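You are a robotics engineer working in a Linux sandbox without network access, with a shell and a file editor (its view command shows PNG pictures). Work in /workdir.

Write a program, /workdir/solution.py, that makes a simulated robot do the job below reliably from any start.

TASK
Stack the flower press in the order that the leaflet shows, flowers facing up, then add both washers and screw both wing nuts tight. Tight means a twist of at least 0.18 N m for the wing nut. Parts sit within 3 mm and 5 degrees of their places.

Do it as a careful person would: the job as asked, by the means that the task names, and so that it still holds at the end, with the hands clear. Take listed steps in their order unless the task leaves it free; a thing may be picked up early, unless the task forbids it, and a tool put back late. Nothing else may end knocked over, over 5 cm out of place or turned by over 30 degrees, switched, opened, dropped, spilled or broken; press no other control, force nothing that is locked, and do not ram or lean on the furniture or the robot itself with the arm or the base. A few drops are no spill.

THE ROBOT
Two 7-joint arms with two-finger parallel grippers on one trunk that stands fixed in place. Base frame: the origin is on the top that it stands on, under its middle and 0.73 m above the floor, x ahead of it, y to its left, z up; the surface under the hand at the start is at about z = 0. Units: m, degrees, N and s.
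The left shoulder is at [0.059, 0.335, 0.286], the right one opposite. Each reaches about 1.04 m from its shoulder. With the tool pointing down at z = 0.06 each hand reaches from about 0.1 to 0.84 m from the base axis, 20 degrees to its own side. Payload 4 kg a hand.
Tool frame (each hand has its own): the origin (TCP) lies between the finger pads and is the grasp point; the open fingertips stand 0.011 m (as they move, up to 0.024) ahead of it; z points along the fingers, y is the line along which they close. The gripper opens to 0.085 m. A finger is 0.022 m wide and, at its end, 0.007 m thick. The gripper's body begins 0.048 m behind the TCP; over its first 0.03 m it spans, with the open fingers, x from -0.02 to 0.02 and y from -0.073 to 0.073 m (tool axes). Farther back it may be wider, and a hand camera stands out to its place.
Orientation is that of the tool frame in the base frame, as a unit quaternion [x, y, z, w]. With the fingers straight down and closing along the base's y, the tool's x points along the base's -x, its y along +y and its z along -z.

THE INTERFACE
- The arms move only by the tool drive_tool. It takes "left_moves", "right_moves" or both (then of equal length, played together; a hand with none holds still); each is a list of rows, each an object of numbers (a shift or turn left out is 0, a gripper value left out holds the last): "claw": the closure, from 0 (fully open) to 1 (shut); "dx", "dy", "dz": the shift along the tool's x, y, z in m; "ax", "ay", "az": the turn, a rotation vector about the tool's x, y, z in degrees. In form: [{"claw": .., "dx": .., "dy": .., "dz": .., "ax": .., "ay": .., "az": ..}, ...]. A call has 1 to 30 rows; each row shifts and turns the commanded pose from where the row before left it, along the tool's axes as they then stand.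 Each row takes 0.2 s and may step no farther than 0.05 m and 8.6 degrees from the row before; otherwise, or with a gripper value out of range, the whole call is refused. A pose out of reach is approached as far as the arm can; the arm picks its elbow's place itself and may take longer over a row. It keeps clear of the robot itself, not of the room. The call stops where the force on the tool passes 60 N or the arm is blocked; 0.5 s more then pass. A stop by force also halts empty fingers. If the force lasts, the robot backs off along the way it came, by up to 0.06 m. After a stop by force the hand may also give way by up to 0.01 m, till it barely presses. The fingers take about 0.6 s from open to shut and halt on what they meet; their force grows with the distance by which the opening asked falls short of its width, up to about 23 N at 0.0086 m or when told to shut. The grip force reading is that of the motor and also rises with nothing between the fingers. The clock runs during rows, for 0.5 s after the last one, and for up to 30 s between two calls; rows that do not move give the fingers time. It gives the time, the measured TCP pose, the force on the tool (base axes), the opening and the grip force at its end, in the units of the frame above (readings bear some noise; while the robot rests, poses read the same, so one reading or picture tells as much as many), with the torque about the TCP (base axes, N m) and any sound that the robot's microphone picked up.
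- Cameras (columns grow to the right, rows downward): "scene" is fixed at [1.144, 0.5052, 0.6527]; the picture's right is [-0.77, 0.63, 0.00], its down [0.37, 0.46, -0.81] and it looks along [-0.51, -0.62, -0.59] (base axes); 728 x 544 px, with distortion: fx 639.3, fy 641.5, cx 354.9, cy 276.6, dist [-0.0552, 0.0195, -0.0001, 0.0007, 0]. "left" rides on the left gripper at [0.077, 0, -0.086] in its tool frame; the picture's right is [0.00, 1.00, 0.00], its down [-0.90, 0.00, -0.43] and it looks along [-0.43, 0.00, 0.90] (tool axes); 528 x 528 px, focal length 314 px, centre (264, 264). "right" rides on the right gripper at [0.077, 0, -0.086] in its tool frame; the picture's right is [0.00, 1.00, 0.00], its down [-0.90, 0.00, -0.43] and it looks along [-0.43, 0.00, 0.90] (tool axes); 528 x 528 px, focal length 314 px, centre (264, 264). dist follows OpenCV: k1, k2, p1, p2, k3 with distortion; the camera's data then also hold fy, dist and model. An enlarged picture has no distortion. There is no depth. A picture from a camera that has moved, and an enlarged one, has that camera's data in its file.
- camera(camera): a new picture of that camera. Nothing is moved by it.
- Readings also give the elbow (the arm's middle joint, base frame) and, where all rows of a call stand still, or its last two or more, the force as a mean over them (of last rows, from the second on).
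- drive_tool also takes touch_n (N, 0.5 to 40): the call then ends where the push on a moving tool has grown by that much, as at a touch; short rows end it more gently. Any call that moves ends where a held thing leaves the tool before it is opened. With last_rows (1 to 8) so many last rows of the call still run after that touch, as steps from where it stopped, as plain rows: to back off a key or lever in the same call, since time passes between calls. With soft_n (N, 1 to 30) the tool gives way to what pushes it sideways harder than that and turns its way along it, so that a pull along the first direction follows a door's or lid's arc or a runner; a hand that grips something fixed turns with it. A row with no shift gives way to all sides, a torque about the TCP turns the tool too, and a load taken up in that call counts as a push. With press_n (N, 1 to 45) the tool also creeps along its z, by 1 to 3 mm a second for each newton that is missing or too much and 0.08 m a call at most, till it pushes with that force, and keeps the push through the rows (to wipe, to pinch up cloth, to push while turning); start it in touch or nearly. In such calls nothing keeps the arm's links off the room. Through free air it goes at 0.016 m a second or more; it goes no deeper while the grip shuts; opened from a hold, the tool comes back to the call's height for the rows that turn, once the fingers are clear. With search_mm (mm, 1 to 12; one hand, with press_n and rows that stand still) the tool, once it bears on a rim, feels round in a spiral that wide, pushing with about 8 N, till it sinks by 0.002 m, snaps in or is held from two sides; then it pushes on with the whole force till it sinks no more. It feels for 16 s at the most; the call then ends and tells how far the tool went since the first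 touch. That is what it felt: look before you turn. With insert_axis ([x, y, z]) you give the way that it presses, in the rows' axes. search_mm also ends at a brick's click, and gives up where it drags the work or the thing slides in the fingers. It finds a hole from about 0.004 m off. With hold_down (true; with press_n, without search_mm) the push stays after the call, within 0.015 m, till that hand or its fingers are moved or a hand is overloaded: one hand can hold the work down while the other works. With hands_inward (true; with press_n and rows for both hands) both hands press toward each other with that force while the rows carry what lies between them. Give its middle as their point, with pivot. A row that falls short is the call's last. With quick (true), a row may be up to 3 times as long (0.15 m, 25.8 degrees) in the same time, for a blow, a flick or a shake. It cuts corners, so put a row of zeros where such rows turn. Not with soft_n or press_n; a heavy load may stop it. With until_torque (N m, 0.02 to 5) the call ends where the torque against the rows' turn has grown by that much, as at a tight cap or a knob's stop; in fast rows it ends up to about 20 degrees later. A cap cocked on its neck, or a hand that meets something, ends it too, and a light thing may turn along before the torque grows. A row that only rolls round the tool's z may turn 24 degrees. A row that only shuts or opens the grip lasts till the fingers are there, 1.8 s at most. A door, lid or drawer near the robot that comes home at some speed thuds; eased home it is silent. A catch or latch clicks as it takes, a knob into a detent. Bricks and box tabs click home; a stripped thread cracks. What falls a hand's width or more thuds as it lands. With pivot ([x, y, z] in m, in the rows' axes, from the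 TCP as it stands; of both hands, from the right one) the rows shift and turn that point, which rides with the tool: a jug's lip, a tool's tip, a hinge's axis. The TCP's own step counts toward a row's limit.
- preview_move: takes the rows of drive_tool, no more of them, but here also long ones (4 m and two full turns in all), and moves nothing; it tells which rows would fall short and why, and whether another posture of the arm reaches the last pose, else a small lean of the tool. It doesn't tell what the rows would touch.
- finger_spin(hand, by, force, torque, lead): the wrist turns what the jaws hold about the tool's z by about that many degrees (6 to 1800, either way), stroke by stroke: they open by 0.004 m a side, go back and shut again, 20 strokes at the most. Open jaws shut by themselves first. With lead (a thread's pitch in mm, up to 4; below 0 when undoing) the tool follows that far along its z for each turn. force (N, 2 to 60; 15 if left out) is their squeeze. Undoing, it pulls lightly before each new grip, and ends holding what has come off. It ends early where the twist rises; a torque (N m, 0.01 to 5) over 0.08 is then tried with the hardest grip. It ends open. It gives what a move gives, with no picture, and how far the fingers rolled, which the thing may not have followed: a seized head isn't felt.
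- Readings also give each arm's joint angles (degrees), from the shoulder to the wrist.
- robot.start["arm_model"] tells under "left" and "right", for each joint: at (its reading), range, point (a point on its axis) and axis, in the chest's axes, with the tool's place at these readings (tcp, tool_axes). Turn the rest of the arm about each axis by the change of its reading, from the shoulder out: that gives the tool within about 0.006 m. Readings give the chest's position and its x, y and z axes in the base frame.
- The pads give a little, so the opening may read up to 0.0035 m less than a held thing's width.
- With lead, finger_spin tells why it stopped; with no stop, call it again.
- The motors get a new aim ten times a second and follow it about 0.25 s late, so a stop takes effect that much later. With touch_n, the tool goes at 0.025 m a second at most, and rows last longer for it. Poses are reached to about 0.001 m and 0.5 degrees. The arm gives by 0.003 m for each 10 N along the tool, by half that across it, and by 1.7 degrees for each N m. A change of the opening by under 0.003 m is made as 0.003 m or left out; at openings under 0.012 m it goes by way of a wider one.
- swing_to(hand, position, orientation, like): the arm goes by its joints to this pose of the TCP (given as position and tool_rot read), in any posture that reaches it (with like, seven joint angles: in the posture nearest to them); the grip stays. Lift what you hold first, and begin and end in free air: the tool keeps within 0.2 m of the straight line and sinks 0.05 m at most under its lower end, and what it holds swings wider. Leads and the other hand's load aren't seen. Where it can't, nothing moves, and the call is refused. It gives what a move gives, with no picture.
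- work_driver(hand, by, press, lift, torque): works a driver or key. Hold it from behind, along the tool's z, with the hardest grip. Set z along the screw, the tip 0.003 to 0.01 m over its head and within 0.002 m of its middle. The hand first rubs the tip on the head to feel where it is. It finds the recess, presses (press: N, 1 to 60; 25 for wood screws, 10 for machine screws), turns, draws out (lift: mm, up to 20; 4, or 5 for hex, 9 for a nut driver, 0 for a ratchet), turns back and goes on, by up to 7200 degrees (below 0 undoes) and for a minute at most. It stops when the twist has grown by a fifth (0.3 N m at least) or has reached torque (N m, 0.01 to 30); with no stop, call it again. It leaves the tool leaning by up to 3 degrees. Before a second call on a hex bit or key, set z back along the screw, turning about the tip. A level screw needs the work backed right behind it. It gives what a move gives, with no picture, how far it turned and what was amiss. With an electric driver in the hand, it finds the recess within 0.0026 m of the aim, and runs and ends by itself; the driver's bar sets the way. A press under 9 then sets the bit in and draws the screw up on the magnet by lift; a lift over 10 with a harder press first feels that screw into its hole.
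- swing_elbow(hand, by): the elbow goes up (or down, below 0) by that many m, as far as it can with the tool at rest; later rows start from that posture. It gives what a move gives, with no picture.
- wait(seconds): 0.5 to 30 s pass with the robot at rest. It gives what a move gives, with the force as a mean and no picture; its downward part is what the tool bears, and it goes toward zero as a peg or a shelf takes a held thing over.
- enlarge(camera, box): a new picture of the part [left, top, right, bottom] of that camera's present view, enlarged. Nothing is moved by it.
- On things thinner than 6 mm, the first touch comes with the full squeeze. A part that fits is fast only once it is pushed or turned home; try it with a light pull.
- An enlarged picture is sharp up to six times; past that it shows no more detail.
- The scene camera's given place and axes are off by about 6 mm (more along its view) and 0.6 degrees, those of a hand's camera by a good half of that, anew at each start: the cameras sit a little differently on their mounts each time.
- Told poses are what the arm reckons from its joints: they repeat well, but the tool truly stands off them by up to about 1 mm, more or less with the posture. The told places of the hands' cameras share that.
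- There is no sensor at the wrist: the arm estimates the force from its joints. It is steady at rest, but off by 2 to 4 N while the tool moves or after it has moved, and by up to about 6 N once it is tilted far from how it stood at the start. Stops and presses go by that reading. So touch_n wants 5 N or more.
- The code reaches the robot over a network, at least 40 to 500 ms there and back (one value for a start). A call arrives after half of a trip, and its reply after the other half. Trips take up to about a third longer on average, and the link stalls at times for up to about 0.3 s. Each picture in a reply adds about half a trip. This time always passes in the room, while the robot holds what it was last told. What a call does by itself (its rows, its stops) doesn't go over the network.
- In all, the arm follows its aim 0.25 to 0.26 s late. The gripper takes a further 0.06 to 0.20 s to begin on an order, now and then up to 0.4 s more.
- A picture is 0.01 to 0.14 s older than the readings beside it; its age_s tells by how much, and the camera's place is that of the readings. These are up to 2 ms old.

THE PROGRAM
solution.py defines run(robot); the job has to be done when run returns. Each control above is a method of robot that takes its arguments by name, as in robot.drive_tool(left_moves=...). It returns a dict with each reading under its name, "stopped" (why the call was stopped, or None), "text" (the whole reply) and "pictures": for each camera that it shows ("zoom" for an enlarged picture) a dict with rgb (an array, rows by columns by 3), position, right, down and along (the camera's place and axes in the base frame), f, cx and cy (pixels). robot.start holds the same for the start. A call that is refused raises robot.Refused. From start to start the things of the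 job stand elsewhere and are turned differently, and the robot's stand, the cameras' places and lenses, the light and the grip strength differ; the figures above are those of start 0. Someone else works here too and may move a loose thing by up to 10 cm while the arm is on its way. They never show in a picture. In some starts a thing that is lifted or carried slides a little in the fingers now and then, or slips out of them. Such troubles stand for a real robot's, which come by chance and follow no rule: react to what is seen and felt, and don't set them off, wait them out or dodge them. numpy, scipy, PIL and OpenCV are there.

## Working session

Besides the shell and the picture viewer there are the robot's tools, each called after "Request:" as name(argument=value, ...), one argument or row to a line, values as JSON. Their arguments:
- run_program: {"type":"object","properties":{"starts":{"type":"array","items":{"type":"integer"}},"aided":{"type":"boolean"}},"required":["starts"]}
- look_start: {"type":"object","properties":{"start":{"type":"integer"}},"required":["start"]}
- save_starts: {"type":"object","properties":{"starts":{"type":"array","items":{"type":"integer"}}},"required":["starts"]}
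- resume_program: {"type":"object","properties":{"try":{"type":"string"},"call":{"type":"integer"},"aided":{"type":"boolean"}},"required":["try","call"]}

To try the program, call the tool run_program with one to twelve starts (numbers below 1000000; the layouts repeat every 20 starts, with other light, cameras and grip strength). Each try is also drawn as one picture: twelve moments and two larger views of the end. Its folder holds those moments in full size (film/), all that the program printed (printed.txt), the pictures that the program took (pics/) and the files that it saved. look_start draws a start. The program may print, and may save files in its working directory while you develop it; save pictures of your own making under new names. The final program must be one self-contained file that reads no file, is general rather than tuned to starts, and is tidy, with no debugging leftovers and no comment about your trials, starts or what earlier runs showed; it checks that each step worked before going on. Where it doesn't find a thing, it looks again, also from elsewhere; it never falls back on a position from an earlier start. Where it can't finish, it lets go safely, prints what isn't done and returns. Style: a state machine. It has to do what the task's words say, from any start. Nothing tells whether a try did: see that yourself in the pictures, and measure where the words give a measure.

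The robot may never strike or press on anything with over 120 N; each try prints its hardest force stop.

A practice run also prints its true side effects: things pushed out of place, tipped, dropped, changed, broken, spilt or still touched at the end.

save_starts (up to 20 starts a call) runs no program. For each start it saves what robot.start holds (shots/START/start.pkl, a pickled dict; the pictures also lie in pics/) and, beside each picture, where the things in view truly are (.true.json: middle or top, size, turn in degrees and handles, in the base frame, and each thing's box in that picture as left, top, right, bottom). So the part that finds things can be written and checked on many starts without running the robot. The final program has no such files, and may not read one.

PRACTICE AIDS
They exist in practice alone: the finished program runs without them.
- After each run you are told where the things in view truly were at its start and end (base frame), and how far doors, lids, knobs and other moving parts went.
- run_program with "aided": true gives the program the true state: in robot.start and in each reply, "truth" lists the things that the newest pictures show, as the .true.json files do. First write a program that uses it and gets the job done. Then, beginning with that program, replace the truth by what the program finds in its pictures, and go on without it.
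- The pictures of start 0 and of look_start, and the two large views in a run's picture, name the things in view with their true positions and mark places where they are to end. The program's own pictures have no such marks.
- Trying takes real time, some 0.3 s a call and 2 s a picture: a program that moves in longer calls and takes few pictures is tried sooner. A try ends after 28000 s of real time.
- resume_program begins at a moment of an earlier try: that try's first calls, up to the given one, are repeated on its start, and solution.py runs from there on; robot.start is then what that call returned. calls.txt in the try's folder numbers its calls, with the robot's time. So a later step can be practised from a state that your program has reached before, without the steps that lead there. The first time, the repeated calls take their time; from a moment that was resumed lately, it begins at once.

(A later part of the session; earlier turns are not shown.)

```bash
cd /workdir; sed -n 1,520p dev/p5_job.py
```

```text
# ---------------------------------------------------------------- grips

FINGER_WIDTH = 0.022
LEANS = (0, 10, -10, 20, -18, 28, 36, 44)
PLATE_OPENING = 0.070
WASHER_OPENING = 0.026
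CORNER_LEAN = 46
DRAG_LENGTH = 0.024
NUT_OPENING = 0.042
HUB_OPENING = 0.028
HUB_WIDTHS = (0.011, 0.0148)
NUT_VIEW_Z = CARRY_Z + 0.006


@dataclass
class Plan:
    """One way for an arm to do a step: the poses that it has to take, and what comes after it."""
    arm: Arm
    poses: list
    opening: float
    cost: float = 0.0
    part: Part = None
    then: object = None


def pose_for(in_hand, goal):
    """The pose that brings a frame which rides with the tool as near as can be to a goal frame."""
    azimuth, lean = pose_of(goal @ invert(in_hand))[3:]
    return pose_with(in_hand[:3, 3], goal[:3, 3], azimuth, lean)


def lean_to_level(in_hand):
    """The lean at which the z axis of a frame that rides with the tool points up."""
    return float(np.degrees(np.arctan2(in_hand[0, 2], -in_hand[2, 2])))


def over(pose):
    return raised(pose, max(CARRY_Z, pose[2] + 0.06))


def pinch(place, lowest, width, azimuth, lean=0.0):
    """The pose that brings the fingertips, closed to a width, to a place but no lower than a height."""
    z = max(place[2], lowest + 0.009 * abs(np.sin(np.radians(lean))))
    return pose_with((0, 0, fingertip_reach(width)), at_height(place, z), azimuth, lean)


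def lowest_fingertip(pose, width):
    return apply(tool_frame(pose), box_corners((-0.009, 0.009), [0], [fingertip_reach(width)]))[:, 2].min()


def finger_prints(pose, opening, width):
    """Points that the fingertips sweep as they close from an opening to a width."""
    ys = np.linspace(width / 2 + 0.003, opening / 2 + 0.007, 4)
    return apply(tool_frame(pose), box_corners(FINGER_WIDTH * np.linspace(-0.5, 0.5, 5), [*ys, *-ys], [fingertip_reach(width)]))


def plate_grip(plate, floor, azimuth, lean, offset=0.0, overhang=0.0045):
    """The pose in which the fingertips take a plate by its long edges and reach a little below it."""
    thickness, sag = THICKNESS[plate.kind], max(abs(plate.frame[2, 1]) * PLATE_SIZE[1] / 2 - 0.001, 0.0)
    spare = np.clip(plate.centre[2] - sag - thickness - floor - 0.0045, -0.0005, 0.0025)
    place = apply(plate.frame, (offset, 0, -min(thickness + overhang, 0.0095))) - sag * UP
    return pinch(place, floor + spare, PLATE_SIZE[1], azimuth, lean)


def lies_bare(washer, floor):
    return tilt_of(washer.frame) < 12 and washer.centre[2] < floor + WASHER_THICKNESS + 0.002


def washer_grips(washer, floor):
    """Poses in which the fingers take a washer by its rim, each with the lean that then holds it level.

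    On a rail the fingertips reach down past it. If it leans they stand beside what it leans on.
    If it lies bare on the floor only their sharp corners get a hold on it.
    """
    width, tilt = 2 * WASHER_RADIUS, tilt_of(washer.frame)
    if lies_bare(washer, floor):
        corner = np.array([-FINGER_WIDTH / 2, 0.0, fingertip_reach(width)])
        return [(pose_with(corner, at_height(washer.centre + 0.0005 * heading(azimuth), floor), azimuth, lean), lean)
                for azimuth in range(0, 360, 10) for lean in (CORNER_LEAN, CORNER_LEAN - 9)]
    if tilt >= 12:
        downhill = bearing(washer.frame[:3, 2])
        place = at_height(washer.centre + 0.008 * heading(downhill), floor + 0.001)
        return [(pinch(place, 0.0, width, downhill + turn), lean) for turn, lean in ((0, tilt), (180, -tilt))]
    return [(pinch(washer.centre - 0.005 * UP, floor - 0.0005, width, azimuth, lean), lean)
            for azimuth in range(0, 360, 10) for lean in (0, 10, -10, 20, 30)]


def press_viewpoints(centre, azimuth, lean, asides=(0.07, -0.07), depths=(0.10, 0.085)):
    """Poses from which the camera sees both bolts past the fingers and what they hold."""
    poses = np.array([pose_with((0.045 + 0.0005 * min(lean, 0), aside, depth), at_height(centre, BOLT_TOP_Z), azimuth, lean)
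                      for aside in asides for depth in depths])
    poses[:, 2] = np.maximum(poses[:, 2], CARRY_Z)
    return poses


def bolt_poses(top, point_in_tool, azimuth, lean):
    """The pose from which a held point and a bolt's top are both seen, and the one that joins them."""
    viewpoint = pose_with(point_in_tool, top + 0.02 * UP - 0.028 * heading(azimuth), azimuth, lean)
    return [raised(viewpoint, max(viewpoint[2], CARRY_Z)), pose_with(point_in_tool, top, azimuth, lean)]


# ---------------------------------------------------------------- the job

STROKE_STEP = 22.5
HOLDING_SPOTS = np.array([(-0.028, 0.0, 0.0), (-0.034, 0.014, 0.0), (-0.034, -0.014, 0.0)])
HOLDING_LEANS = (-60, -55, -50, -45, -40, -30, 40, 50, 60, 70)
HOLDING_FORCE = 25.0
TIGHT_OPENING = 0.0146
TIGHT_TWIST = 0.85
EASED_BY = 2.5
MOST_STEPS = 18
MOST_SETBACKS = 10
MOST_STATES = 120


class Job:
    """The state machine. Each state is a method that does one thing, checks it, and gives the next state."""

    def __init__(self, robot):
        self.robot, self.room = robot, Room()
        self.arms = [Arm(robot, side, self.room) for side in ("left", "right")]
        self.arm, self.to_calibrate = self.arms[1], list(self.arms)
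        self.overview = None
        self.steps, self.done = [], 0
        self.loose, self.false_leads, self.vacated = [], [], []
        self.nutted, self.tight_at = set(), {}
        self.search_places = [0.0, 0.22, -0.22]
        self.mishap, self.press_in_doubt = None, False
        self.setbacks = self.misses = self.states_run = 0
        self.random, self.whim = np.random.default_rng(0), np.zeros(4)

    def run(self, state):
        while state is not None:
            note_state(self, state)
            try:
                state = state()
            except (Setback, self.robot.Refused) as setback:
                print(f"Setback: {setback}.")
                self.setbacks += 1
                self.whim = self.random.normal(0.0, 0.1 * min(self.setbacks, 3), 4)
                state = self.recover
            self.states_run += 1
            if state is not None and (self.setbacks > MOST_SETBACKS or self.states_run > MOST_STATES):
                state = self.finish

    # -- progress: a step is a kind of part and, for washers and nuts, the bolt (1 or -1) that it goes on

    @property
    def wanted(self):
        return self.steps[self.done][0]

    @property
    def end(self):
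        return self.steps[self.done][1]

    @property
    def stacked(self):
        return ["base"] + [kind for kind, _ in self.steps[:self.done] if kind in KIT]

    @property
    def bolt(self):
        return bolt_top(self.room.press, self.end)

    @property
    def seat(self):
        """Height of a washer's top on the lid, where a nut comes to rest."""
        return self.room.stack_top + WASHER_THICKNESS

    def step_done(self):
        self.room.stack_top += THICKNESS.get(self.wanted, 0.0)
        self.done += 1
        self.setbacks = self.misses = self.states_run = 0
        self.mishap, self.false_leads, self.whim = None, [], np.zeros(4)
        note('STEP DONE', self.done, dump(self))
        return self.next_step

    # -- choosing and moving

    def best(self, plans, least_ease=-0.3):
        """The plan that an arm takes best, and its merit. After a setback a whim favours other ways than before."""
        best, best_merit = None, -np.inf
        for plan in sorted(plans, key=lambda plan: plan.cost):
            azimuth, lean = plan.poses[0][3:]
            cost = plan.cost + self.whim @ (plan.arm.outward, *heading(azimuth)[:2], lean / 30)
            cost += 0.06 * (plan.arm is not self.arm) + abs(wrap(azimuth - plan.arm.pose[3])) / 4000
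            if 0.7 - cost > best_merit:
                ease = plan.arm.ease(plan.poses, plan.opening).min()
                merit = min(ease, 0.7) - cost - 3.0 * (ease < 0)
                if ease > least_ease and merit > best_merit:
                    best, best_merit = plan, merit
        return best, best_merit

    def choose(self, plans):
        plan, merit = self.best(plans)
        if plan is None:
            raise Setback("no arm can get there")
        note('plan', plan.arm.side, plan.poses[0], merit)
        return plan

    def go(self, plan):
        """Take a plan's first pose, with the other arm out of the way unless it holds the press."""
        self.arm = plan.arm
        for other in self.arms:
            if self.room.holder is None and (other is not self.arm or other.is_twisted()):
                other.park()
        self.arm.travel(plan.poses[0], None if self.arm.load else plan.opening)
        return plan

    def look_over(self, spot):
        """A picture of the ground around a spot."""
        across, middle = bearing(self.room.board[:3, 1]), self.room.board[:3, 3]
        plans = [Plan(arm, [pose_with((0, 0, 0.25), at_height(spot + pull * (middle - spot), BOARD_Z), across + turn, lean)],
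                      FULL_OPENING, abs(wrap(turn, 180)) / 200 + lean / 100 + 2 * pull)
                 for arm, turn, lean, pull in itertools.product(self.arms, range(0, 360, 30), (0, 12, 25), (0, 0.25, 0.5))]
        return self.go(self.choose(plans)).arm.look()

    # -- keeping track of the parts

    def in_stock(self):
        return [part for part in self.loose if part.kind == self.wanted]

    def cover_of(self, plate):
        return next((other for other in self.loose
                     if other is not plate and other.kind == plate.under and plate.overlap(other, 0.004)[0] > 0), None)

    def stack_overlap(self, plate):
        return plate.overlap(Part("base", self.room.press), 0.01)[0]

    def plates_in(self, view, spot, size):
        levels = (0.018, 0.027) + ((0.011, 0.04, 0.055, 0.07, 0.085) if self.setbacks else ())
        return [plate for plate in measure_plates(view, spot, size, levels, self.room.board)
                if plate.kind != "base" and not (plate.kind == self.stacked[-1] and self.stack_overlap(plate) > 0.7)]

    def small_parts_in(self, view, spot, size):
        """Loose washers or nuts, whichever are wanted, on the board and on the lid."""
        finder, z = (find_nuts, BOARD_Z) if self.wanted == "nut" else (find_washers, RAIL_Z)
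        stack, *posts = self.room.press_bodies()
        found = finder(view.without(stack, *posts), level_frame(at_height(spot, z), 0.0), (size, size))
        if not self.setbacks:
            return [part for part in found if board_margin(self.room.board, part.centre) > 0]
        on_lid = finder(view, self.room.on_press(self.room.stack_top), PLATE_SIZE)
        return found + [part for part in on_lid if min(gap(part.centre, bolt_top(self.room.press, end)) for end in (1, -1)) > 0.011]

    def take_stock(self, view, spot, size):
        """Note the loose parts of the sort now wanted that a picture shows around a spot."""
        found = (self.plates_in if self.wanted in KIT else self.small_parts_in)(view, spot, size)
        found = [part for part in found if all(gap(part.centre, lead) > 0.02 for lead in self.false_leads)]
        for part in found:
            part.view = view
        self.loose = found + [old for old in self.loose
                              if not any(new.kind == old.kind and gap(new.centre, old.centre) < 0.02 for new in found)]
        note('stock', stock_text(found))
        return found

    def approach(self, plan, tolerance):
        """Go over a part and look at it again; gives it as it lies now, or None if it is no longer there."""
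        old = self.go(plan).part
        self.loose.remove(old)
        for part in self.take_stock(self.arm.look(), old.centre, 0.26):
            if part.kind == old.kind and gap(part.centre, old.centre) < tolerance:
                return part
        self.mishap, self.misses = old.centre, self.misses + 1
        if self.misses % 3 == 0:
            raise Setback(f"the {old.kind} is not where it was seen")
        return None

    def dismiss(self, part):
        """What did not stand a close look is passed over until a search finds nothing else."""
        self.loose.remove(part)
        self.false_leads.append(part.centre)
        return self.next_step

    def ground_around(self, part):
        """How much room there is at points beside a part, as a function."""
        if part.view is None:
            return self.room.to_press
        ground = Ground(part.view.without(part.corners(0.002), *self.room.press_bodies()), self.room.board)
        return lambda points: np.minimum(ground.clearance(points), self.room.to_press(points) - 0.003)

    def pick_up(self, part, least, most):
        self.arm.grasp(part, least, most)
        self.loose.remove(part)
        self.arm.lift()

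    def update_load(self, zoom, frame, support):
        """Note how a small part sits in the hand. A picture tells little of its height, so what was known counts too."""
        load = self.arm.load
        note('in hand', slip_text(zoom.tool @ load.frame, frame), support)
        if support < 0.6:
            raise Setback(f"the {load.part.kind} cannot be made out in the hand")
        known, seen = (zoom.tool @ load.frame)[2, 3], frame[2, 3]
        frame = zoom.settle(frame, (known + seen) / 2, 0.0 if self.setbacks % 2 else 0.001)
        load.frame = invert(zoom.tool) @ frame
        return frame

    def sight_press(self, view):
        """Update the press's place from the plate that is on top of it; False if the picture does not show that."""
        known = self.room.board if self.room.press is None else self.room.press
        tops = [plate for plate in measure_plates(view, known[:3, 3], 0.45, [self.room.stack_top], self.room.board)
                if plate.kind == self.stacked[-1]
                and abs(plate.centre[2] - self.room.stack_top) < (0.013 if self.arm.mount is None else 0.004)]
        if tops:
            top, yaw = min(tops, key=lambda plate: gap(plate.centre, known[:3, 3])), bearing(known[:3, 0])
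            self.room.press = level_frame(at_height(top.centre, BOARD_Z), yaw + wrap(top.yaw - yaw, 180))
            note('press', top.centre, top.yaw)
        return bool(tops)

    def sight_bolts(self, view):
        """Update the press's place from both bolts; gives the sightings (view, end, pixel)."""
        sightings, tops = [], []
        radius, scales, slack = (0.022, (0.93, 0.98, 1.03, 1.08), 0.015) if self.arm.mount is None else (0.01, (1.0,), 0.0025)
        for end in (1, -1):
            guess = bolt_top(self.room.press, end)
            zoom = self.arm.look_closely(guess, radius + 0.006)
            tops.append(find_bolt(zoom, guess, radius, scales) if view.sees(guess)[0] else None)
            if tops[-1] is None:
                raise Setback("the bolts are not in sight")
            sightings.append((zoom, end, zoom.project(tops[-1])))
        if abs(gap(*tops) - 2 * HOLE_X) > slack:
            raise Setback("what was seen are not the two bolts")
        note('bolts', (press_between(tops) - self.room.press)[:2, 3] * 1000, gap(*tops) * 1000, bearing(tops[0] - tops[1]))
        self.room.press = press_between(tops)
        return sightings

    def sight_bolt(self, zoom):
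        """Update the place of the bolt now worked on; False if the picture does not show its top."""
        top = find_bolt(zoom, self.bolt, 0.009)
        if top is not None:
            note('bolt', (top - self.bolt)[:2] * 1000)
            self.room.press = translated(self.room.press, top - self.bolt)
        return top is not None

    # -- states: getting ready

    def next_step(self):
        if not self.steps:
            return self.find_workplace
        if self.done == len(self.steps):
            return self.finish
        if self.to_calibrate or self.press_in_doubt:
            return self.locate_press
        if self.wanted == "nut" and self.end in self.nutted:
            return self.revisit_press
        if not self.in_stock():
            return self.search
        return {"washer": self.take_washer, "nut": self.take_nut}.get(self.wanted, self.take_plate)

    def find_workplace(self):
        """Find the board and the leaflet from the fixed camera or, failing that, from a raised hand."""
        for arm in self.arms:
            arm.park(swing=True)
        if self.setbacks % 3 == 2:
            self.arm.travel(np.array([0.5, 0.1 * self.arm.outward, 0.4, 0.0, 15.0]))
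            self.overview = self.arm.look()
        else:
            self.overview = View(self.robot.camera(camera="scene")["pictures"]["scene"])
        self.room.board = find_board(self.overview)
        self.room.leaflet = find_leaflet(self.overview, self.room.board)
        if self.setbacks % 3 == 1:
            corners = apply(leaflet_sheet(self.room.leaflet), rectangle_outline(LEAFLET_SIZE)[0])
            zoom = self.robot.enlarge(camera="scene", box=box_around(self.overview, corners, 0.02))["pictures"]["zoom"]
            self.plan_steps(read_order(View(zoom), self.room.leaflet))
            return self.next_step
        return self.read_leaflet

    def read_leaflet(self):
        """Read the leaflet from close by, and correct by its place what was found from afar."""
        leaflet = self.room.leaflet
        target, facing = apply(leaflet_sheet(leaflet), leaflet_cell(2)), bearing(-leaflet[:3, 1])
        plans = [Plan(arm, [pose_with(apply(arm.camera_in_tool, distance * UP), target, facing + turn, lean)], FULL_OPENING,
                      abs(turn) / 100 + abs(lean + 5) / 100)
                 for arm, distance, turn, lean in itertools.product(self.arms, (0.31, 0.35), (0, 15, -15), (0, -10, -20, -30))]
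        view = self.go(self.choose(plans)).arm.look()
        leaflet, support = fit_leaflet(view, leaflet, (0.03, 0.03, 0.004, 0.005, 0.005, 0.03), (0.04, 0.025, 0.012, 0.004))
        note('leaflet', (leaflet - self.room.leaflet)[:3, 3] * 1000, leaflet[:3, 3], bearing(leaflet[:3, 0]), support)
        if support < 0.7:
            raise Setback("the leaflet is not in sight")
        order = read_order(view, leaflet)
        seen, _ = fit_leaflet(self.overview, self.room.leaflet, (0.03, 0.03, 0.03, 0.012, 0.012, 0.012), (0.005, 0.003))
        self.overview.mount = invert(self.overview.told) @ leaflet @ invert(seen) @ self.overview.frame
        self.room.board, self.room.leaflet = find_board(self.overview), leaflet
        note('board', self.room.board[:3, 3], bearing(self.room.board[:3, 0]), order)
        self.plan_steps(order)
        return self.next_step

    def plan_steps(self, order):
        self.steps = [(kind, 0) for kind in order] + [("washer", 1), ("washer", -1), ("nut", 1), ("nut", -1)]

    def locate_press(self):
        spot = (self.room.board if self.room.press is None else self.room.press)[:3, 3]
        view = self.look_over(spot)
        found = self.sight_press(view)
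        if self.room.press is not None:
            self.take_stock(view, spot, 0.5)
            if self.wanted in KIT and any(self.stack_overlap(plate) > 0 for plate in self.in_stock()) and not self.to_calibrate:
                return self.take_plate
        if not found:
            raise Setback("the press is not in sight")
        self.press_in_doubt = False
        return self.calibrate if self.to_calibrate else self.revisit_press if self.setbacks else self.next_step

    def calibrate(self):
        """Find where a hand's camera sits by looking at the bolts from several sides."""
        arm = self.arm if self.arm in self.to_calibrate else self.to_calibrate[0]
        centre, along = self.room.press[:3, 3], bearing(self.room.press[:3, 0])
        plans = []
        for turn, depth in zip((0, 90, 180, 270), 2 * (0.11, 0.07)):
            plans.append(self.best([Plan(arm, press_viewpoints(centre, along + turn + slack, lean, [0.0], [depth]), FULL_OPENING,
                                         abs(lean) / 100 + abs(slack) / 400)
                                    for slack in (0, 25, -25) for lean in LEANS], 0.0)[0])
        plans = sorted(filter(None, plans), key=lambda plan: arm.posture(plan.poses[0])[0][6])
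        if len(plans) >= 2 and self.setbacks < MOST_SETBACKS - 3:
            sightings = []
            for plan in plans[::1 if arm.read("joint angles")[6] < 0 else -1]:
                sightings += self.sight_bolts(self.go(plan).arm.look())
            mount, press, miss = fit_mount(sightings, self.room.press)
            note('calibrated', arm.side, mount[:3, 3] * 1000, np.degrees(cv2.Rodrigues(mount[:3, :3])[0].ravel()), miss * 1000, len(sightings), press[:2, 3], bearing(press[:3, 0]))
            if miss > 0.001:
                raise Setback("the sightings of the bolts do not agree")
            arm.mount, self.room.press = mount, press
        self.to_calibrate.remove(arm)
        return self.calibrate if self.to_calibrate else self.next_step

    def search(self):
        """Look over the board, part by part, until the wanted part is found."""
        aside = (0.0, 0.0, -0.13, 0.1)[self.setbacks % 4]
        mishap, self.mishap = self.mishap, None
        for look in range(0 if mishap is not None and board_margin(self.room.board, mishap) > -0.1 else 1, 4):
            if look:
                self.search_places.append(self.search_places.pop(0))
            spot = apply(self.room.board, (self.search_places[0] * (1 + 3 * abs(aside)), aside, 0)) if look else mishap
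            self.take_stock(self.look_over(spot), spot, 0.5)
            if self.in_stock():
                return self.next_step
        self.false_leads.clear()
        lid = next((part for part in self.loose if part.kind == "lid"), None)
        if lid is None or self.setbacks % 3:
            raise Setback(f"no {self.wanted} is in sight")
        self.loose.append(Part(self.wanted, translated(lid.frame, -THICKNESS["lid"] * UP), under="lid"))
        return self.take_plate

    # -- states: the plates

    def stack_goals(self, kind):
        """Where a plate goes on the press, as (frame, cost); the prints are all to point one way."""
        top = self.room.stack_top + THICKNESS[kind]
        either_way = kind == "spacer" or not set(self.stacked) & set(FLOWERS)
        return [(self.room.on_press(top), 0.0), (self.room.on_press(top, 180.0), 0.0 if either_way else 2.0)]

    def rail_goals(self, kind):
        """Free places on the rails, as (frame, cost); best are those from which the press is easily reached."""
        goals = []
        for place in self.vacated:
            plate = Part(kind, translated(place, THICKNESS[kind] * UP))
            if not any(other.kind in KIT and plate.overlap(other, 0.02)[0] > 0 for other in self.loose):
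                for turn in (0.0, 180.0):
                    turned = Part(kind, plate.frame @ level_frame(0 * UP, turn))
                    goals.append((turned.frame, min(0.7 - self.best(self.stacking_plans(turned))[1], 6.0)))
        return goals

    def carrying_plans(self, plate, goals, then):
        floor = self.room.floor_under(plate.centre)
        for arm, side, lean in itertools.product(self.arms, (0, 180), LEANS):
            grip = plate_grip(plate, floor, plate.yaw + side, lean)
            for goal, cost in goals:
                laid = pose_for(invert(tool_frame(grip)) @ plate.frame, goal)
                yield Plan(arm, [over(grip), grip, moved(laid, 0.005 * UP), raised(laid, CARRY_Z)], PLATE_OPENING,
                           cost + abs(lean) / 60 + 0.1 * (lean < 0), plate, then)

    def stacking_plans(self, plate):
        """A plate that lies on or against the press goes before others of its kind."""
        for plan in self.carrying_plans(plate, self.stack_goals(plate.kind), self.thread_plate):
            if plan.arm.mount is not None:
                viewpoints = press_viewpoints(self.room.press[:3, 3], *plan.poses[2][3:])
                plan.poses.append(viewpoints[plan.arm.ease(viewpoints, PLATE_OPENING).argmax()])
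                plan.cost += 0.5 * max(1.7 - plate.score, 0.0) + abs(plate.frame[2, 1]) - 5.0 * (self.stack_overlap(plate) > 0)
                yield plan

    def take_plate(self):
        """Take the next plate, or first one that lies on it; one that is far from the press is laid nearer."""
        plans = [plan for plate in self.in_stock() if not self.cover_of(plate) for plan in self.stacking_plans(plate)]
        if self.best(plans)[1] < -1.0:
            for plate in self.in_stock():
                plate = self.cover_of(plate) or plate
                plans += self.carrying_plans(plate, [(goal, cost + 1.0) for goal, cost in self.rail_goals(plate.kind)], self.put_down)
        plan = self.choose(plans)
        plate = self.approach(plan, 0.015)
        if plate is None or self.cover_of(plate) or abs(wrap(plate.yaw - plan.part.yaw, 180)) > 15:
            return self.next_step
        arm, floor, room_at = self.arm, self.room.floor_under(plate.centre), self.ground_around(plate)
        azimuth, lean = plan.poses[1][3] + wrap(plate.yaw - plan.poses[1][3], 180), plan.poses[1][4]
        grips = [plate_grip(plate, floor, azimuth, lean, offset) for offset in (0.0, 0.012, -0.012, 0.024, -0.024)]
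        clear = [grip for grip in grips if room_at(finger_prints(grip, PLATE_OPENING, PLATE_SIZE[1])).min() > 0.001]
        grip = clear[0] if clear else plate_grip(plate, floor, azimuth, lean, overhang=0.0)
        note('grip', grip, len(clear), gap(grip, grips[0]))
        arm.move(moved(grip, 0.022 * UP))
        if not arm.move(grip, touch_n=6):
            arm.move(moved(arm.pose, 0.0035 * UP))
        if abs(plate.centre[2] - THICKNESS[plate.kind] - RAIL_Z) < 0.002 and tilt_of(plate.frame) < 2.5:
            self.vacated.append(level_frame(at_height(plate.centre, RAIL_Z), plate.yaw))
        self.pick_up(plate, PLATE_SIZE[1] - 0.004, PLATE_SIZE[1] + 0.003)
        return plan.then

    def thread_plate(self):
        """Measure the bolts and the plate in the hand from one place, then lower the plate over the bolts.

        A plate that is held so askew that it would jam on them is laid down flat first.
        """
        arm, load, room = self.arm, self.arm.load, self.room
        thickness, spread = THICKNESS[self.wanted], (0.006, 0.002, 0.004, 0.03, 0.1, 0.03)
        plans = []
        for goal, cost in self.stack_goals(self.wanted):
            laid = pose_for(load.frame, goal)
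            plans += [Plan(arm, [viewpoint, moved(laid, 0.005 * UP), raised(laid, CARRY_Z)], PLATE_OPENING, cost)
                      for viewpoint in press_viewpoints(room.press[:3, 3], *laid[3:])]
        view = self.go(self.choose(plans)).arm.look()
        self.sight_bolts(view)
        frame = find_held_plate(view, view.tool @ load.frame, spread)
        holes = [hole for hole in apply(frame, [(HOLE_X, 0, 0), (-HOLE_X, 0, 0)]) if view.sees(hole)[0]]
        frame, support = fit_plate(view, frame, spread, [arm.look_closely(hole, 0.012) for hole in holes])
```

```bash
cd /workdir; sed -n 520,1004p dev/p5_job.py
```

```text
        frame, support = fit_plate(view, frame, spread, [arm.look_closely(hole, 0.012) for hole in holes])
        note('in hand', slip_text(view.tool @ load.frame, frame), support)
        if support < 0.7:
            raise Setback(f"the {self.wanted} cannot be made out in the hand")
        load.frame = invert(view.tool) @ frame
        if thickness * abs(frame[2, 1]) > 0.0011:
            return self.put_down
        turn = 0.0 if frame[:3, 0] @ room.press[:3, 0] > 0 else 180.0
        above = pose_for(load.frame, room.on_press(BOLT_TOP_Z + thickness + 0.002, turn))
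        aim = arm.close_in(above)
        free = arm.move(moved(aim, -0.007 * UP), touch_n=12) and arm.pose[2] < aim[2] - 0.0048
        view = arm.look()
        frame, support = fit_plate(view, view.tool @ load.frame, spread)
        note('entered', slip_text(view.tool @ load.frame, frame), support)
        load.frame = invert(view.tool) @ frame
        if not free or apply(frame, [(HOLE_X, 0, -thickness), (-HOLE_X, 0, -thickness)])[:, 2].max() > BOLT_TOP_Z - 0.0018:
            raise Setback(f"the {self.wanted} did not go over the bolts")
        tips = lowest_fingertip(above, PLATE_SIZE[1])
        arm.move(moved(above, (room.stack_top + 0.001 - min(tips, BOLT_TOP_Z + 0.001)) * UP), touch_n=6)
        rep(arm, 'down')
        arm.release(PLATE_OPENING, CARRY_Z + 0.012)
        return self.check_stack

    def check_stack(self):
        """Tell from the top of the stack whether the next plate is on it."""
        view, room = self.arm.look(), self.room
        for kind, z in ((self.wanted, room.stack_top + THICKNESS[self.wanted]), (self.stacked[-1], room.stack_top)):
            frame, support = fit_plate(view, room.on_press(z), (0.003, 0.003, 0.005, 0.03, 0.05, 0.03))
            seen, turn = name_plate(view, frame, board_colour_in(view, room.board))
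            note('top', kind, seen, turn, slip_text(room.on_press(z), frame), support)
            if seen != kind or support < 0.6 or tilt_of(frame) > 2.5 or np.linalg.norm((frame - room.on_press(z))[:3, 3]) > 0.004:
                continue
            if kind != self.wanted:
                return self.search
            if kind in FLOWERS and not set(self.stacked) & set(FLOWERS):
                room.press = room.on_press(BOARD_Z, turn)
            return self.step_done()
        self.setbacks += 1
        return self.locate_press

    # -- states: the washers

    def washer_plans(self, washer):
        """Ways to lift a washer, or to draw one that lies bare to where there is room for that."""
        floor, room_at, width = self.room.floor_under(washer.centre), self.ground_around(washer), 2 * WASHER_RADIUS
        grips, bare = washer_grips(washer, floor), lies_bare(washer, floor)
        for arm, lean in itertools.product(self.arms, {lean for _, lean in grips}):
            at_bolt = self.best([Plan(arm, bolt_poses(self.bolt, 0.019 * UP, azimuth, lean), WASHER_OPENING)
                                 for azimuth in range(0, 360, 30)], 0.05)[0]
            for grip in [grip for grip, level in grips if level == lean and arm.mount is not None]:
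                room = room_at(finger_prints(pinch(washer.centre, 0.0, width, grip[3]) if bare else grip, WASHER_OPENING, width))
                room = np.where(floor > BOARD_Z, 1.0, room)
                cost = abs(lean - bare * CORNER_LEAN) / 60 + 2.0 * (room < 0.001).any() + np.maximum(1 - room / 0.008, 0).mean() * 4
                yield Plan(arm, [over(grip), grip], WASHER_OPENING, cost + 5.0 * (at_bolt is None) - washer.score, washer, self.lift_washer)
        for arm, way, turn in itertools.product(self.arms, range(0, 360, 15), (90, -90)) if bare and floor == BOARD_Z else ():
            track = washer.centre + np.outer(np.linspace(0.004, 0.004 + DRAG_LENGTH, 4), heading(way))
            grip = pinch(track[0], 0.0, 0.0, way + turn)
            room = np.minimum(room_at(track), board_margin(self.room.board, track))
            cost = 1.5 + 60 * np.maximum(np.linspace(0.013, 0.03, 4) - room, 0).sum()
            yield Plan(arm, [over(grip), grip], 0.0, cost - washer.score, washer, self.drag_washer)

    def take_washer(self):
        """Measure a washer from close by and again from over its grip, then bring the fingers down."""
        washer = self.approach(self.choose([plan for part in self.in_stock() for plan in self.washer_plans(part)]), 0.015)
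        if washer is None:
            return self.next_step
        zooms, floor = [], self.room.floor_under(washer.centre)
        for _ in range(2):
            zooms.insert(0, self.arm.look_closely(washer.centre, 0.02))
            washer.frame, support = measure_washer(zooms, washer.centre, floor)
            note('washer', washer.centre * 1000, tilt_of(washer.frame), bearing(washer.frame[:3, 2]), support)
            if support < 0.6:
                return self.dismiss(washer)
            plan = self.go(self.choose(self.washer_plans(washer)))
        arm, grip, bare = self.arm, plan.poses[1], lies_bare(washer, floor)
        aim = arm.close_in(moved(grip, 0.008 * UP), (0.012, 0.0))
        if not arm.move(moved(aim, -(0.014 if bare else 0.008) * UP), touch_n=6):
            if arm.pose[2] > grip[2] + 0.005:
                raise Setback("the fingers met something beside the washer")
            arm.move(moved(arm.pose, (-0.003 if bare else 0.001) * UP))
        slope = np.arcsin(washer.frame[:3, 2] @ heading(grip[3]))
        washer.frame = level_frame(washer.centre, grip[3]) @ nudge([0, 0, 0, 0, slope, 0])
        self.loose.sort(key=lambda part: part is not washer)
        return plan.then

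    def drag_washer(self):
        """Draw the washer along under the shut fingertips, to the side on which they bear on it."""
        arm, washer, across = self.arm, self.loose[0], self.arm.frame[:3, 1]
        shift = at_height(across, 0.0) * np.copysign(DRAG_LENGTH, (arm.pose[:3] - washer.centre) @ across)
        arm.move(moved(pose_of(arm.aim), shift), stride=0.006)
        rep(arm, 'dragged')
        arm.release(0.0, CARRY_Z)
        washer.frame = translated(washer.frame, shift)
        return self.take_washer

    def lift_washer(self):
        self.pick_up(self.loose[0], 2 * WASHER_RADIUS - 0.004, 2 * WASHER_RADIUS + 0.0015)
        return self.thread_washer

    def fit_held_washer(self, zoom):
        load = self.arm.load
        place, _ = seek(zoom, WASHER_OUTLINE, apply(zoom.tool, load.frame[:3, 3]), 0.006, 0.00015)
        fits = [fit_washer(zoom, frame, (0.003, 0.001, 0.003, 0.05, 0.15))
                for frame in (zoom.tool @ load.frame, rigid((zoom.tool @ load.frame)[:3, :3], place))]
        return self.update_load(zoom, *max(fits, key=lambda fit: fit[1]))

    def thread_washer(self):
        arm, load = self.arm, self.arm.load
        plans = [Plan(arm, bolt_poses(self.bolt, load.frame[:3, 3], azimuth, lean_to_level(load.frame) + slack),
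                      WASHER_OPENING, abs(slack) / 20)
                 for azimuth in arm.pose[3] + np.arange(0, 360, 15) for slack in (0, 10, -10)]
        viewpoint = self.go(self.choose(plans)).poses[0]
        zoom = arm.look_closely([self.bolt, apply(arm.frame, load.frame[:3, 3])], 0.014)
        if not self.sight_bolt(zoom):
            raise Setback("the bolt is not in sight")
        self.fit_held_washer(zoom)
        lean = viewpoint[4] + np.clip(lean_to_level(load.frame) - viewpoint[4], -15, 15)
        aim = arm.close_in(pose_with(load.frame[:3, 3], self.bolt + (WASHER_THICKNESS + 0.002) * UP, viewpoint[3], lean),
                           (0.008, 0.004, 0.0))
        depth = np.clip(lowest_fingertip(arm.pose, 2 * WASHER_RADIUS) - self.room.stack_top - 0.0005, 0.006, 0.009)
        arm.move(moved(aim, -depth * UP), touch_n=6)
        rep(arm, 'entered')
        if arm.pose[2] > aim[2] - 0.005:
            arm.feel_for_hole()
            rep(arm, 'felt')
        zoom = arm.look_closely(apply(arm.frame, load.frame[:3, 3]), 0.016)
        self.sight_bolt(zoom)
        frame = self.fit_held_washer(zoom)
        if gap(frame[:3, 3], self.bolt) > 0.0025 or frame[2, 3] > BOLT_TOP_Z - 0.0005:
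            raise Setback("the washer did not go over the bolt")
        arm.release(WASHER_OPENING, CARRY_Z)
        arm.move(viewpoint)
        return self.check_washer

    def check_washer(self):
        zoom = self.arm.look_closely(self.bolt - 0.005 * UP, 0.02)
        if not self.sight_bolt(zoom):
            self.setbacks += 1
            return self.locate_press
        place, score = seek(zoom, ring_outline(WASHER_RADIUS), at_height(self.bolt, self.seat), 0.004, 0.00015)
        note('washer on the lid', (place - self.bolt)[:2] * 1000, score)
        if score > 0.5 and gap(place, self.bolt) < 0.002:
            return self.step_done()
        self.setbacks += 1
        return self.search

    # -- states: the wing nuts

    def stroke_plans(self, arm, azimuths, sweeps=(180.0,)):
        """Ways to turn the nut on the bolt: the poses are one above it, then those of a stroke."""
        place = at_height(self.bolt, self.seat + 0.0025)
        for azimuth, sweep in itertools.product(azimuths, sweeps) if arm.mount is not None and arm is not self.room.holder else ():
            poses = [pinch(place, 0.0, 2 * HUB_RADIUS, azimuth - turn) for turn in np.arange(0.0, sweep + 1, STROKE_STEP)]
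            wrist = np.abs(arm.posture(np.array(poses))[0][:, 6] - 15).max()
            yield Plan(arm, [raised(poses[0], NUT_VIEW_Z), *poses], NUT_OPENING, (180 - sweep) / 60 + max(wrist - 95, 0) / 150)

    def go_over_nut(self):
        self.go(self.choose([plan for arm in self.arms for plan in self.stroke_plans(arm, range(0, 360, 20), (180.0, 90.0))]))

    def nut_plans(self, nut):
        """Ways to lift a nut that stands, to stand up one that lies, or to move one to where there is room for that."""
        floor, room_at, corners = self.room.floor_under(nut.centre), self.ground_around(nut), nut.corners()
        axis, standing = heading(bearing(nut.frame[:3, 2])), tilt_of(nut.frame) < 15
        landing = nut.centre - np.outer((0.008, 0.018, 0.028), axis)
        room_to_stand = floor == BOARD_Z and min(room_at(landing).min(), board_margin(self.room.board, landing).min() - 0.008) > 0.008

        def plan(arm, grip, opening, width, cost, then):
            tight = room_at(finger_prints(grip, opening, width)) < 0.002
            return Plan(arm, [over(grip), grip], opening, cost + 2.5 * tight.any() + 4 * tight.mean() - nut.score, nut, then)

        for arm in self.arms:
            can_screw = self.best(self.stroke_plans(arm, range(0, 360, 20)), 0.0)[0] is not None
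            for turn in (0, 180):
                if standing and can_screw:
                    grip = pinch(at_height(nut.centre, floor + 0.003), 0.0, 2 * HUB_RADIUS, nut.yaw + turn)
                    yield plan(arm, grip, HUB_OPENING, 2 * HUB_RADIUS, 0.0, self.lift_nut)
                elif not standing and room_to_stand:
                    place = at_height(apply(nut.frame, WING_TIP * UP) - 0.008 * axis, floor + 0.0012)
                    grip = pinch(place, 0.0, 2 * WING_RADIUS, bearing(axis) + turn)
                    yield plan(arm, grip, NUT_OPENING, 2 * HUB_RADIUS, 0.0 if can_screw else 0.3, self.stand_nut)
            for turn, lean in itertools.product(range(0, 360, 15), (0, 15, -15)):
                extent = (corners - nut.centre) @ heading(nut.yaw + turn + 90)
                place = at_height(nut.centre + heading(nut.yaw + turn + 90) * (extent.min() + extent.max()) / 2, 0.0)
                grip = pinch(place, floor + 0.001, np.ptp(extent), nut.yaw + turn, lean)
                cost = 1.2 + 0.5 * abs(np.sin(np.radians(2 * turn))) + abs(lean) / 50
                yield plan(arm, grip, np.ptp(extent) + 0.009, np.ptp(extent), cost, self.shift_nut)

    def take_nut(self):
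        """Measure a loose nut from close by and bring the open fingers down beside it."""
        nut = self.approach(self.choose([plan for part in self.in_stock() for plan in self.nut_plans(part)]), 0.035)
        if nut is None:
            return self.next_step
        arm, floor = self.arm, self.room.floor_under(nut.centre)
        frame, support = measure_nut(arm.look_closely(nut.centre, 0.03), at_height(nut.centre, floor))
        note('nut', nut_middle(frame), bearing(frame[:3, 0]), tilt_of(frame), frame[2, 0], support)
        if support < 0.6:
            return self.dismiss(nut)
        nut.frame = frame
        plan = self.choose(self.nut_plans(nut))
        if plan.arm is not arm:
            return self.take_nut
        grip = self.go(plan).poses[1]
        aim = arm.close_in(moved(grip, 0.02 * UP), (0.006, 0.0))
        if not arm.move(moved(aim, -0.02 * UP), touch_n=5):
            if arm.pose[2] > grip[2] + 0.004:
                raise Setback("the fingers met something beside the nut")
            arm.move(moved(arm.pose, 0.001 * UP))
        self.loose.sort(key=lambda part: part is not nut)
        return plan.then

    def stand_nut(self):
        """Fingers that close slowly on the wings of a lying nut wedge it up onto its hub."""
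        arm, grip = self.arm, pose_of(self.arm.aim)
        arm.play(arm.rows_open(0.034, 0.030, 0.026, 0.022, 0.018))
        arm.move(moved(grip, 0.005 * UP))
        arm.play(arm.rows_open(0.0))
        rep(arm, 'wedged')
        arm.play(arm.rows_open(0.017))
        arm.release(NUT_OPENING, CARRY_Z)
        return self.take_nut

    def shift_nut(self):
        self.pick_up(self.loose[0], 0.002, 2 * WING_RADIUS + 0.003)
        return self.put_down

    def lift_nut(self):
        self.pick_up(self.loose[0], *HUB_WIDTHS)
        return self.start_nut

    def start_nut(self):
        """Set the nut on the bolt and turn it half a turn about its own axis under a light push."""
        arm, load = self.arm, self.arm.load
        plans = list(self.stroke_plans(arm, range(0, 360, 10)))
        for plan in plans:
            plan.poses[0] = bolt_poses(self.bolt, load.frame[:3, 3], plan.poses[0][3], 0.0)[0] + (0, 0, 0.006, 0, 0)
        azimuth = self.go(self.choose(plans)).poses[0][3]
        if not self.sight_bolt(arm.look_closely(self.bolt, 0.014)):
            raise Setback("the bolt is not in sight")
        zoom = arm.look_closely(nut_middle(arm.frame @ load.frame), 0.02)
        self.update_load(zoom, *find_held_nut(zoom, load.frame))
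        if abs(lean_to_level(load.frame)) > 5 or abs(load.frame[0, 3]) > 0.006:
            return self.put_down
        foot = load.frame[:3, 3]
        aim = arm.close_in(pose_with(foot, self.bolt + 0.002 * UP, azimuth), (0.008, 0.004, 0.0))
        arm.move(moved(aim, -0.01 * UP), touch_n=5)
        place = at_height(apply(tool_frame(aim), foot), apply(arm.frame, foot)[2])
        note('nut on the bolt', (place - self.bolt) * 1000)
        if place[2] > BOLT_TOP_Z - 0.001:
            raise Setback("the nut did not go onto the bolt")
        arm.play(arm.rows_to(*[pose_with(foot, place - 0.004 * UP, azimuth - turn) for turn in range(0, 181, 30)]))
        rep(arm, 'started')
        arm.load = None
        self.leave_nut(raised(aim, NUT_VIEW_Z))
        return self.screw_nut

    def leave_nut(self, start):
        """Take the push off the nut, open, and turn back to where the stroke began."""
        arm = self.arm
        turned = (start[3] - pose_of(arm.aim)[3] + 45) % 360 - 45
        rows = arm.rows_relax() + arm.rows_open(NUT_OPENING)
        arm.play(rows + arm.rows_to(raised(pose_of(arm.aim), start[2])) + arm.rows_roll(-turned))

    def grip_hub(self, pose):
        self.arm.play(self.arm.rows_to(pose) + self.arm.rows_open(0.0))
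        if not HUB_WIDTHS[0] < self.arm.opening < HUB_WIDTHS[1]:
            raise Setback("the fingers missed the nut's hub")

    def sight_nut_on_bolt(self):
        """The frame of the nut on the bolt now worked on, or None."""
        nut = find_nut_on_bolt(self.arm.look_closely(self.bolt, 0.03), self.bolt, self.seat)
        if nut is not None:
            note('nut on bolt', (nut[:3, 3] - at_height(self.bolt, self.seat)) * 1000, bearing(nut[:3, 0]), tilt_of(nut))
            self.room.press = translated(self.room.press, at_height(nut[:3, 3] - self.bolt, 0.0))
            self.room.post_radius, self.room.post_top = WING_RADIUS, self.seat + NUT_HEIGHT
            self.nutted.add(self.end)
        return nut

    def wings_to_press(self, nut):
        return bearing(nut[:3, 0]) - bearing(self.room.press[:3, 0])

    def plan_stroke(self, nut):
        """Go over the nut with the fingers either side of its wings; gives the poses of the stroke from there."""
        wings = bearing(nut[:3, 0])
        return self.go(self.choose(self.stroke_plans(self.arm, (wings, wings + 180), (180.0, 135.0, 90.0, 45.0)))).poses[1:]

    def screw_nut(self):
        """Look at the nut: one that is as it was when tight is done, one that stands high is run down by a few strokes.

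        Until it has surely caught the thread, it is pushed down as it turns.
        """
        arm, nut = self.arm, self.sight_nut_on_bolt()
        if nut is None:
            if self.room.holder is not None:
                raise Setback("the nut is not in sight")
            self.nutted.discard(self.end)
            self.setbacks += 1
            return self.search if self.sight_bolt(arm.look_closely(self.bolt, 0.014)) else self.locate_press
        note('eased', self.wings_to_press(nut), self.tight_at)
        if self.room.holder is None:
            eased = wrap(self.wings_to_press(nut) - self.tight_at[self.end], 180) if self.end in self.tight_at else np.inf
            return self.step_done() if -10 < eased < EASED_BY else self.hold_press
        height = nut[2, 3] - self.seat
        free_strokes = int((height - 0.0007) / (THREAD_PITCH / 2))
        if free_strokes < 1:
            return self.tighten_nut
        poses = self.plan_stroke(nut)
        sweep = poses[0][3] - poses[-1][3]
        for _ in range(min(free_strokes, 4) if sweep > 179 else 1):
            self.grip_hub(poses[0])
            arm.play(arm.rows_advance(0.008 if height > 0.0035 else 0.0015) + arm.rows_roll(sweep))
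            note('stroke', stroke_text(arm), 'holder', np.array(arm.reading[f"{self.room.holder.side}_position"]) * 1000, arm.reading[f"{self.room.holder.side}_ft_force"])
            self.check_hold()
            self.leave_nut(poses[0])
        arm.move(raised(poses[0], NUT_VIEW_Z))
        return self.screw_nut

    def holding_plans(self):
        """Ways for a slanted hand to press on the far half of the lid that leave the other room for strokes."""
        room = self.room
        places, far_bolt = apply(room.on_press(room.stack_top), HOLDING_SPOTS * self.end), bolt_top(room.press, -self.end)
        for holder, turner in itertools.permutations(self.arms):
            turns = np.array([plan.poses[1] for plan in self.stroke_plans(turner, range(0, 360, 15), [0.0])])
            if not len(turns):
                continue
            ease, bodies = turner.ease(turns, NUT_OPENING), turner.body(turns, NUT_OPENING)
            poses = np.array([pinch(place, room.stack_top, 0.0, azimuth, lean)
                              for place, azimuth, lean in itertools.product(places, range(0, 360, 15), HOLDING_LEANS)])
            for pose in poses[holder.ease(poses, 0.0) > -0.3]:
                finger = apply(tool_frame(pose), np.outer(np.linspace(-0.02, 0.024, 12), UP)) - far_bolt
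                to_far_nut = np.maximum(np.hypot(*finger.T[:2]) - WING_RADIUS, finger[:, 2] + BOLT_TOP_Z - room.post_top).min()
                free = np.minimum(ease, elbow_room(bodies, holder.body(pose[None], 0.0)))
                widest = np.min([np.roll(free, k) for k in range(16)], axis=0).max()
                if to_far_nut > 0.015:
                    yield Plan(holder, [raised(pose, CARRY_Z + 0.015), pose], 0.0, 1.0 - min(widest, 1.0) + 3.0 * (widest < 0))

    def hold_press(self):
        """The press would turn along with a nut, so one hand holds it down while the other works."""
        pose = self.go(self.choose(self.holding_plans())).poses[1]
        holder = self.arm
        holder.move(moved(pose, 0.008 * UP))
        tare = np.array(holder.read("ft_force"))
        if not holder.move(moved(pose, -0.008 * UP), touch_n=6):
            holder.bear_down(HOLDING_FORCE, tare)
        rep(holder, 'holding')
        if abs(holder.pose[2] - pose[2]) > 0.005 or holder.read("ft_force")[2] - tare[2] < HOLDING_FORCE - 8:
            self.press_in_doubt = True
            raise Setback("the fingers did not come down on the lid")
        self.room.holder = holder
        self.go_over_nut()
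        return self.screw_nut

    def check_hold(self):
        holder = self.room.holder
        if self.arm.reading[f"{holder.side}_ft_force"][2] < holder.read("ft_force")[2] - HOLDING_FORCE / 2:
            raise Setback("the press is no longer held")

    def let_go_of_press(self):
        if self.room.holder is not None:
            self.arm.park()
            self.arm, self.room.holder = self.room.holder, None
            self.arm.release(0.0, CARRY_Z + 0.015)

    def tighten_nut(self):
        """Give the nut one stroke in steps, which get small once its hub slips between the fingers.

        A tight nut stands still and its wings prise the fingers apart. That takes 0.4 N m or more,
        well over the 0.18 N m asked for, and it also limits the twist.
        """
        arm, nut = self.arm, self.sight_nut_on_bolt()
        if nut is None:
            raise Setback("the nut is not in sight")
        poses, tight = self.plan_stroke(nut), False
        self.grip_hub(poses[0])
        width, tare = arm.opening, arm.read("torque")[2]
        sweep, step = poses[0][3] - poses[-1][3], STROKE_STEP
        while sweep > 1 and not tight:
            arm.play(arm.rows_roll(min(step, sweep)))
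            sweep -= step
            note(stroke_text(arm), 'holder', np.array(arm.reading[f"{self.room.holder.side}_position"]) * 1000, arm.reading[f"{self.room.holder.side}_ft_force"])
            self.check_hold()
            if abs(arm.opening - width) > 0.0002:
                step = STROKE_STEP / 4
            tight = arm.opening > TIGHT_OPENING or arm.read("torque")[2] - tare > TIGHT_TWIST
        if tight:
            arm.play(arm.rows_roll(-STROKE_STEP / 4))
        self.leave_nut(raised(poses[0], NUT_VIEW_Z))
        return self.check_nut if tight else self.tighten_nut

    def check_nut(self):
        """Note how the tight nut stands. Work on one nut can ease the other, so both come up again."""
        nut = self.sight_nut_on_bolt()
        if nut is None or nut[2, 3] > self.seat + 0.0015:
            raise Setback("the nut is not down on its washer")
        self.let_go_of_press()
        if not self.sight_press(self.look_over(self.room.press[:3, 3])):
            self.press_in_doubt = True
            raise Setback("the press is not in sight")
        self.tight_at[self.end] = self.wings_to_press(nut)
        if self.done < MOST_STEPS:
            self.steps[self.done + 1:] = [("nut", -self.end), ("nut", self.end)]
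        return self.step_done()

    # -- states: setting things right

    def ground_goals(self, nut):
        """Places with room all round for a nut, as (frame, cost)."""
        spots = at_height(nut.centre, BOARD_Z) + box_corners(*2 * [np.arange(-0.16, 0.17, 0.01)], [0.0])
        room = np.minimum(self.ground_around(nut)(spots), board_margin(self.room.board, spots) - 0.01)
        room = np.minimum(room, self.room.to_press(spots) - 0.02)
        seen = np.all([nut.view.sees(spots + 0.025 * heading(angle)) for angle in (0, 90, 180, 270)], axis=0)
        costs = 60 * np.maximum(0.042 - room, 0) + 2 * np.linalg.norm(spots - self.room.press[:3, 3], axis=1) + 1.0 * ~seen
        lifted = translated(nut.frame, -at_height(nut.centre, self.room.floor_under(nut.centre)))
        return [(level_frame(spots[k], turn) @ lifted, costs[k]) for k in np.argsort(costs)[:60:3] for turn in range(0, 360, 45)]

    def put_down(self):
        """Lay down what the hand holds: a plate on free rails, a nut on bare board, a washer where it was."""
        arm, load = self.arm, self.arm.load
        kind, opening = load.part.kind, min(arm.opening + 0.014, FULL_OPENING)
        goals = self.ground_goals(load.part) if kind == "nut" else self.rail_goals(kind) if kind in KIT else []
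        plans = []
        for goal, cost in [*goals, (load.part.frame, 8.0)]:
            pose = pose_for(load.frame, goal)
            plans.append(Plan(arm, [raised(pose, max(pose[2] + 0.02, CARRY_Z)), pose], opening, cost, Part(kind, goal)))
        plan = self.go(self.choose(plans))
        arm.move(moved(plan.poses[1], 0.012 * UP))
        arm.move(moved(plan.poses[1], -0.003 * UP), touch_n=5)
        rep(arm, 'put down')
        arm.release(opening, CARRY_Z)
        self.loose.append(plan.part)
        return self.next_step

    def revisit_press(self):
        """Go to where the present step's place on the press can be checked."""
        along = bearing(self.room.press[:3, 0])
        if self.wanted == "nut":
            self.go_over_nut()
            return self.screw_nut
        if self.wanted == "washer":
            self.go(self.choose([Plan(arm, bolt_poses(self.bolt, 0.02 * UP, azimuth, lean)[:1], FULL_OPENING, abs(lean) / 60)
                                 for arm, azimuth, lean in itertools.product(self.arms, range(0, 360, 30), LEANS) if arm.mount is not None]))
            return self.check_washer
        self.go(self.choose([Plan(arm, press_viewpoints(self.room.press[:3, 3], along + turn, lean, [0.0], [0.09]), FULL_OPENING, abs(lean) / 60)
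                             for arm, turn, lean in itertools.product(self.arms, range(0, 360, 45), LEANS) if arm.mount is not None]))
        return self.check_stack

    def recover(self):
        """After a setback: try again with what the hand holds or lay it down; with an empty hand, look afresh."""
        arm = self.arm
        if arm.load is not None:
            arm.rise()
            kind = arm.load.part.kind
            if kind != self.wanted or arm.mount is None or self.setbacks % 3 == 0 or kind == "nut" and arm.opening > HUB_WIDTHS[1]:
                self.press_in_doubt = True
                return self.put_down
            return {"washer": self.thread_washer, "nut": self.start_nut}.get(kind, self.thread_plate)
        self.mishap = arm.pose[:3]
        arm.release(min(arm.opening + 0.014, FULL_OPENING), CARRY_Z)
        self.press_in_doubt |= self.room.holder is not None
        self.let_go_of_press()
        if self.to_calibrate or self.press_in_doubt or self.done == len(self.steps):
            return self.next_step
        return self.revisit_press

    def finish(self):
        """Leave the hands empty and clear, and say what is not done."""
        tidying = [self.put_down] if self.arm.load else []
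        tidying += [lambda: self.arm.release(min(self.arm.opening + 0.014, FULL_OPENING), CARRY_Z), self.let_go_of_press]
        tidying += [arm.park for arm in self.arms]
        for tidy in tidying:
            try:
                tidy()
            except (Setback, self.robot.Refused) as setback:
                print(f"Setback: {setback}.")
        if not self.steps:
            print("Not done: the leaflet could not be read, so nothing is assembled.")
        elif self.done < len(self.steps):
            print("Not done:", ", ".join(f"tighten nut {1 + (end < 0)}" if kind == "nut" else f"add {kind}"
                                         for kind, end in dict.fromkeys(self.steps[self.done:])))
        else:
            print("The press is stacked and both wing nuts are tight.")


def run(robot):
    job = Job(robot)
    job.run(job.next_step)
```

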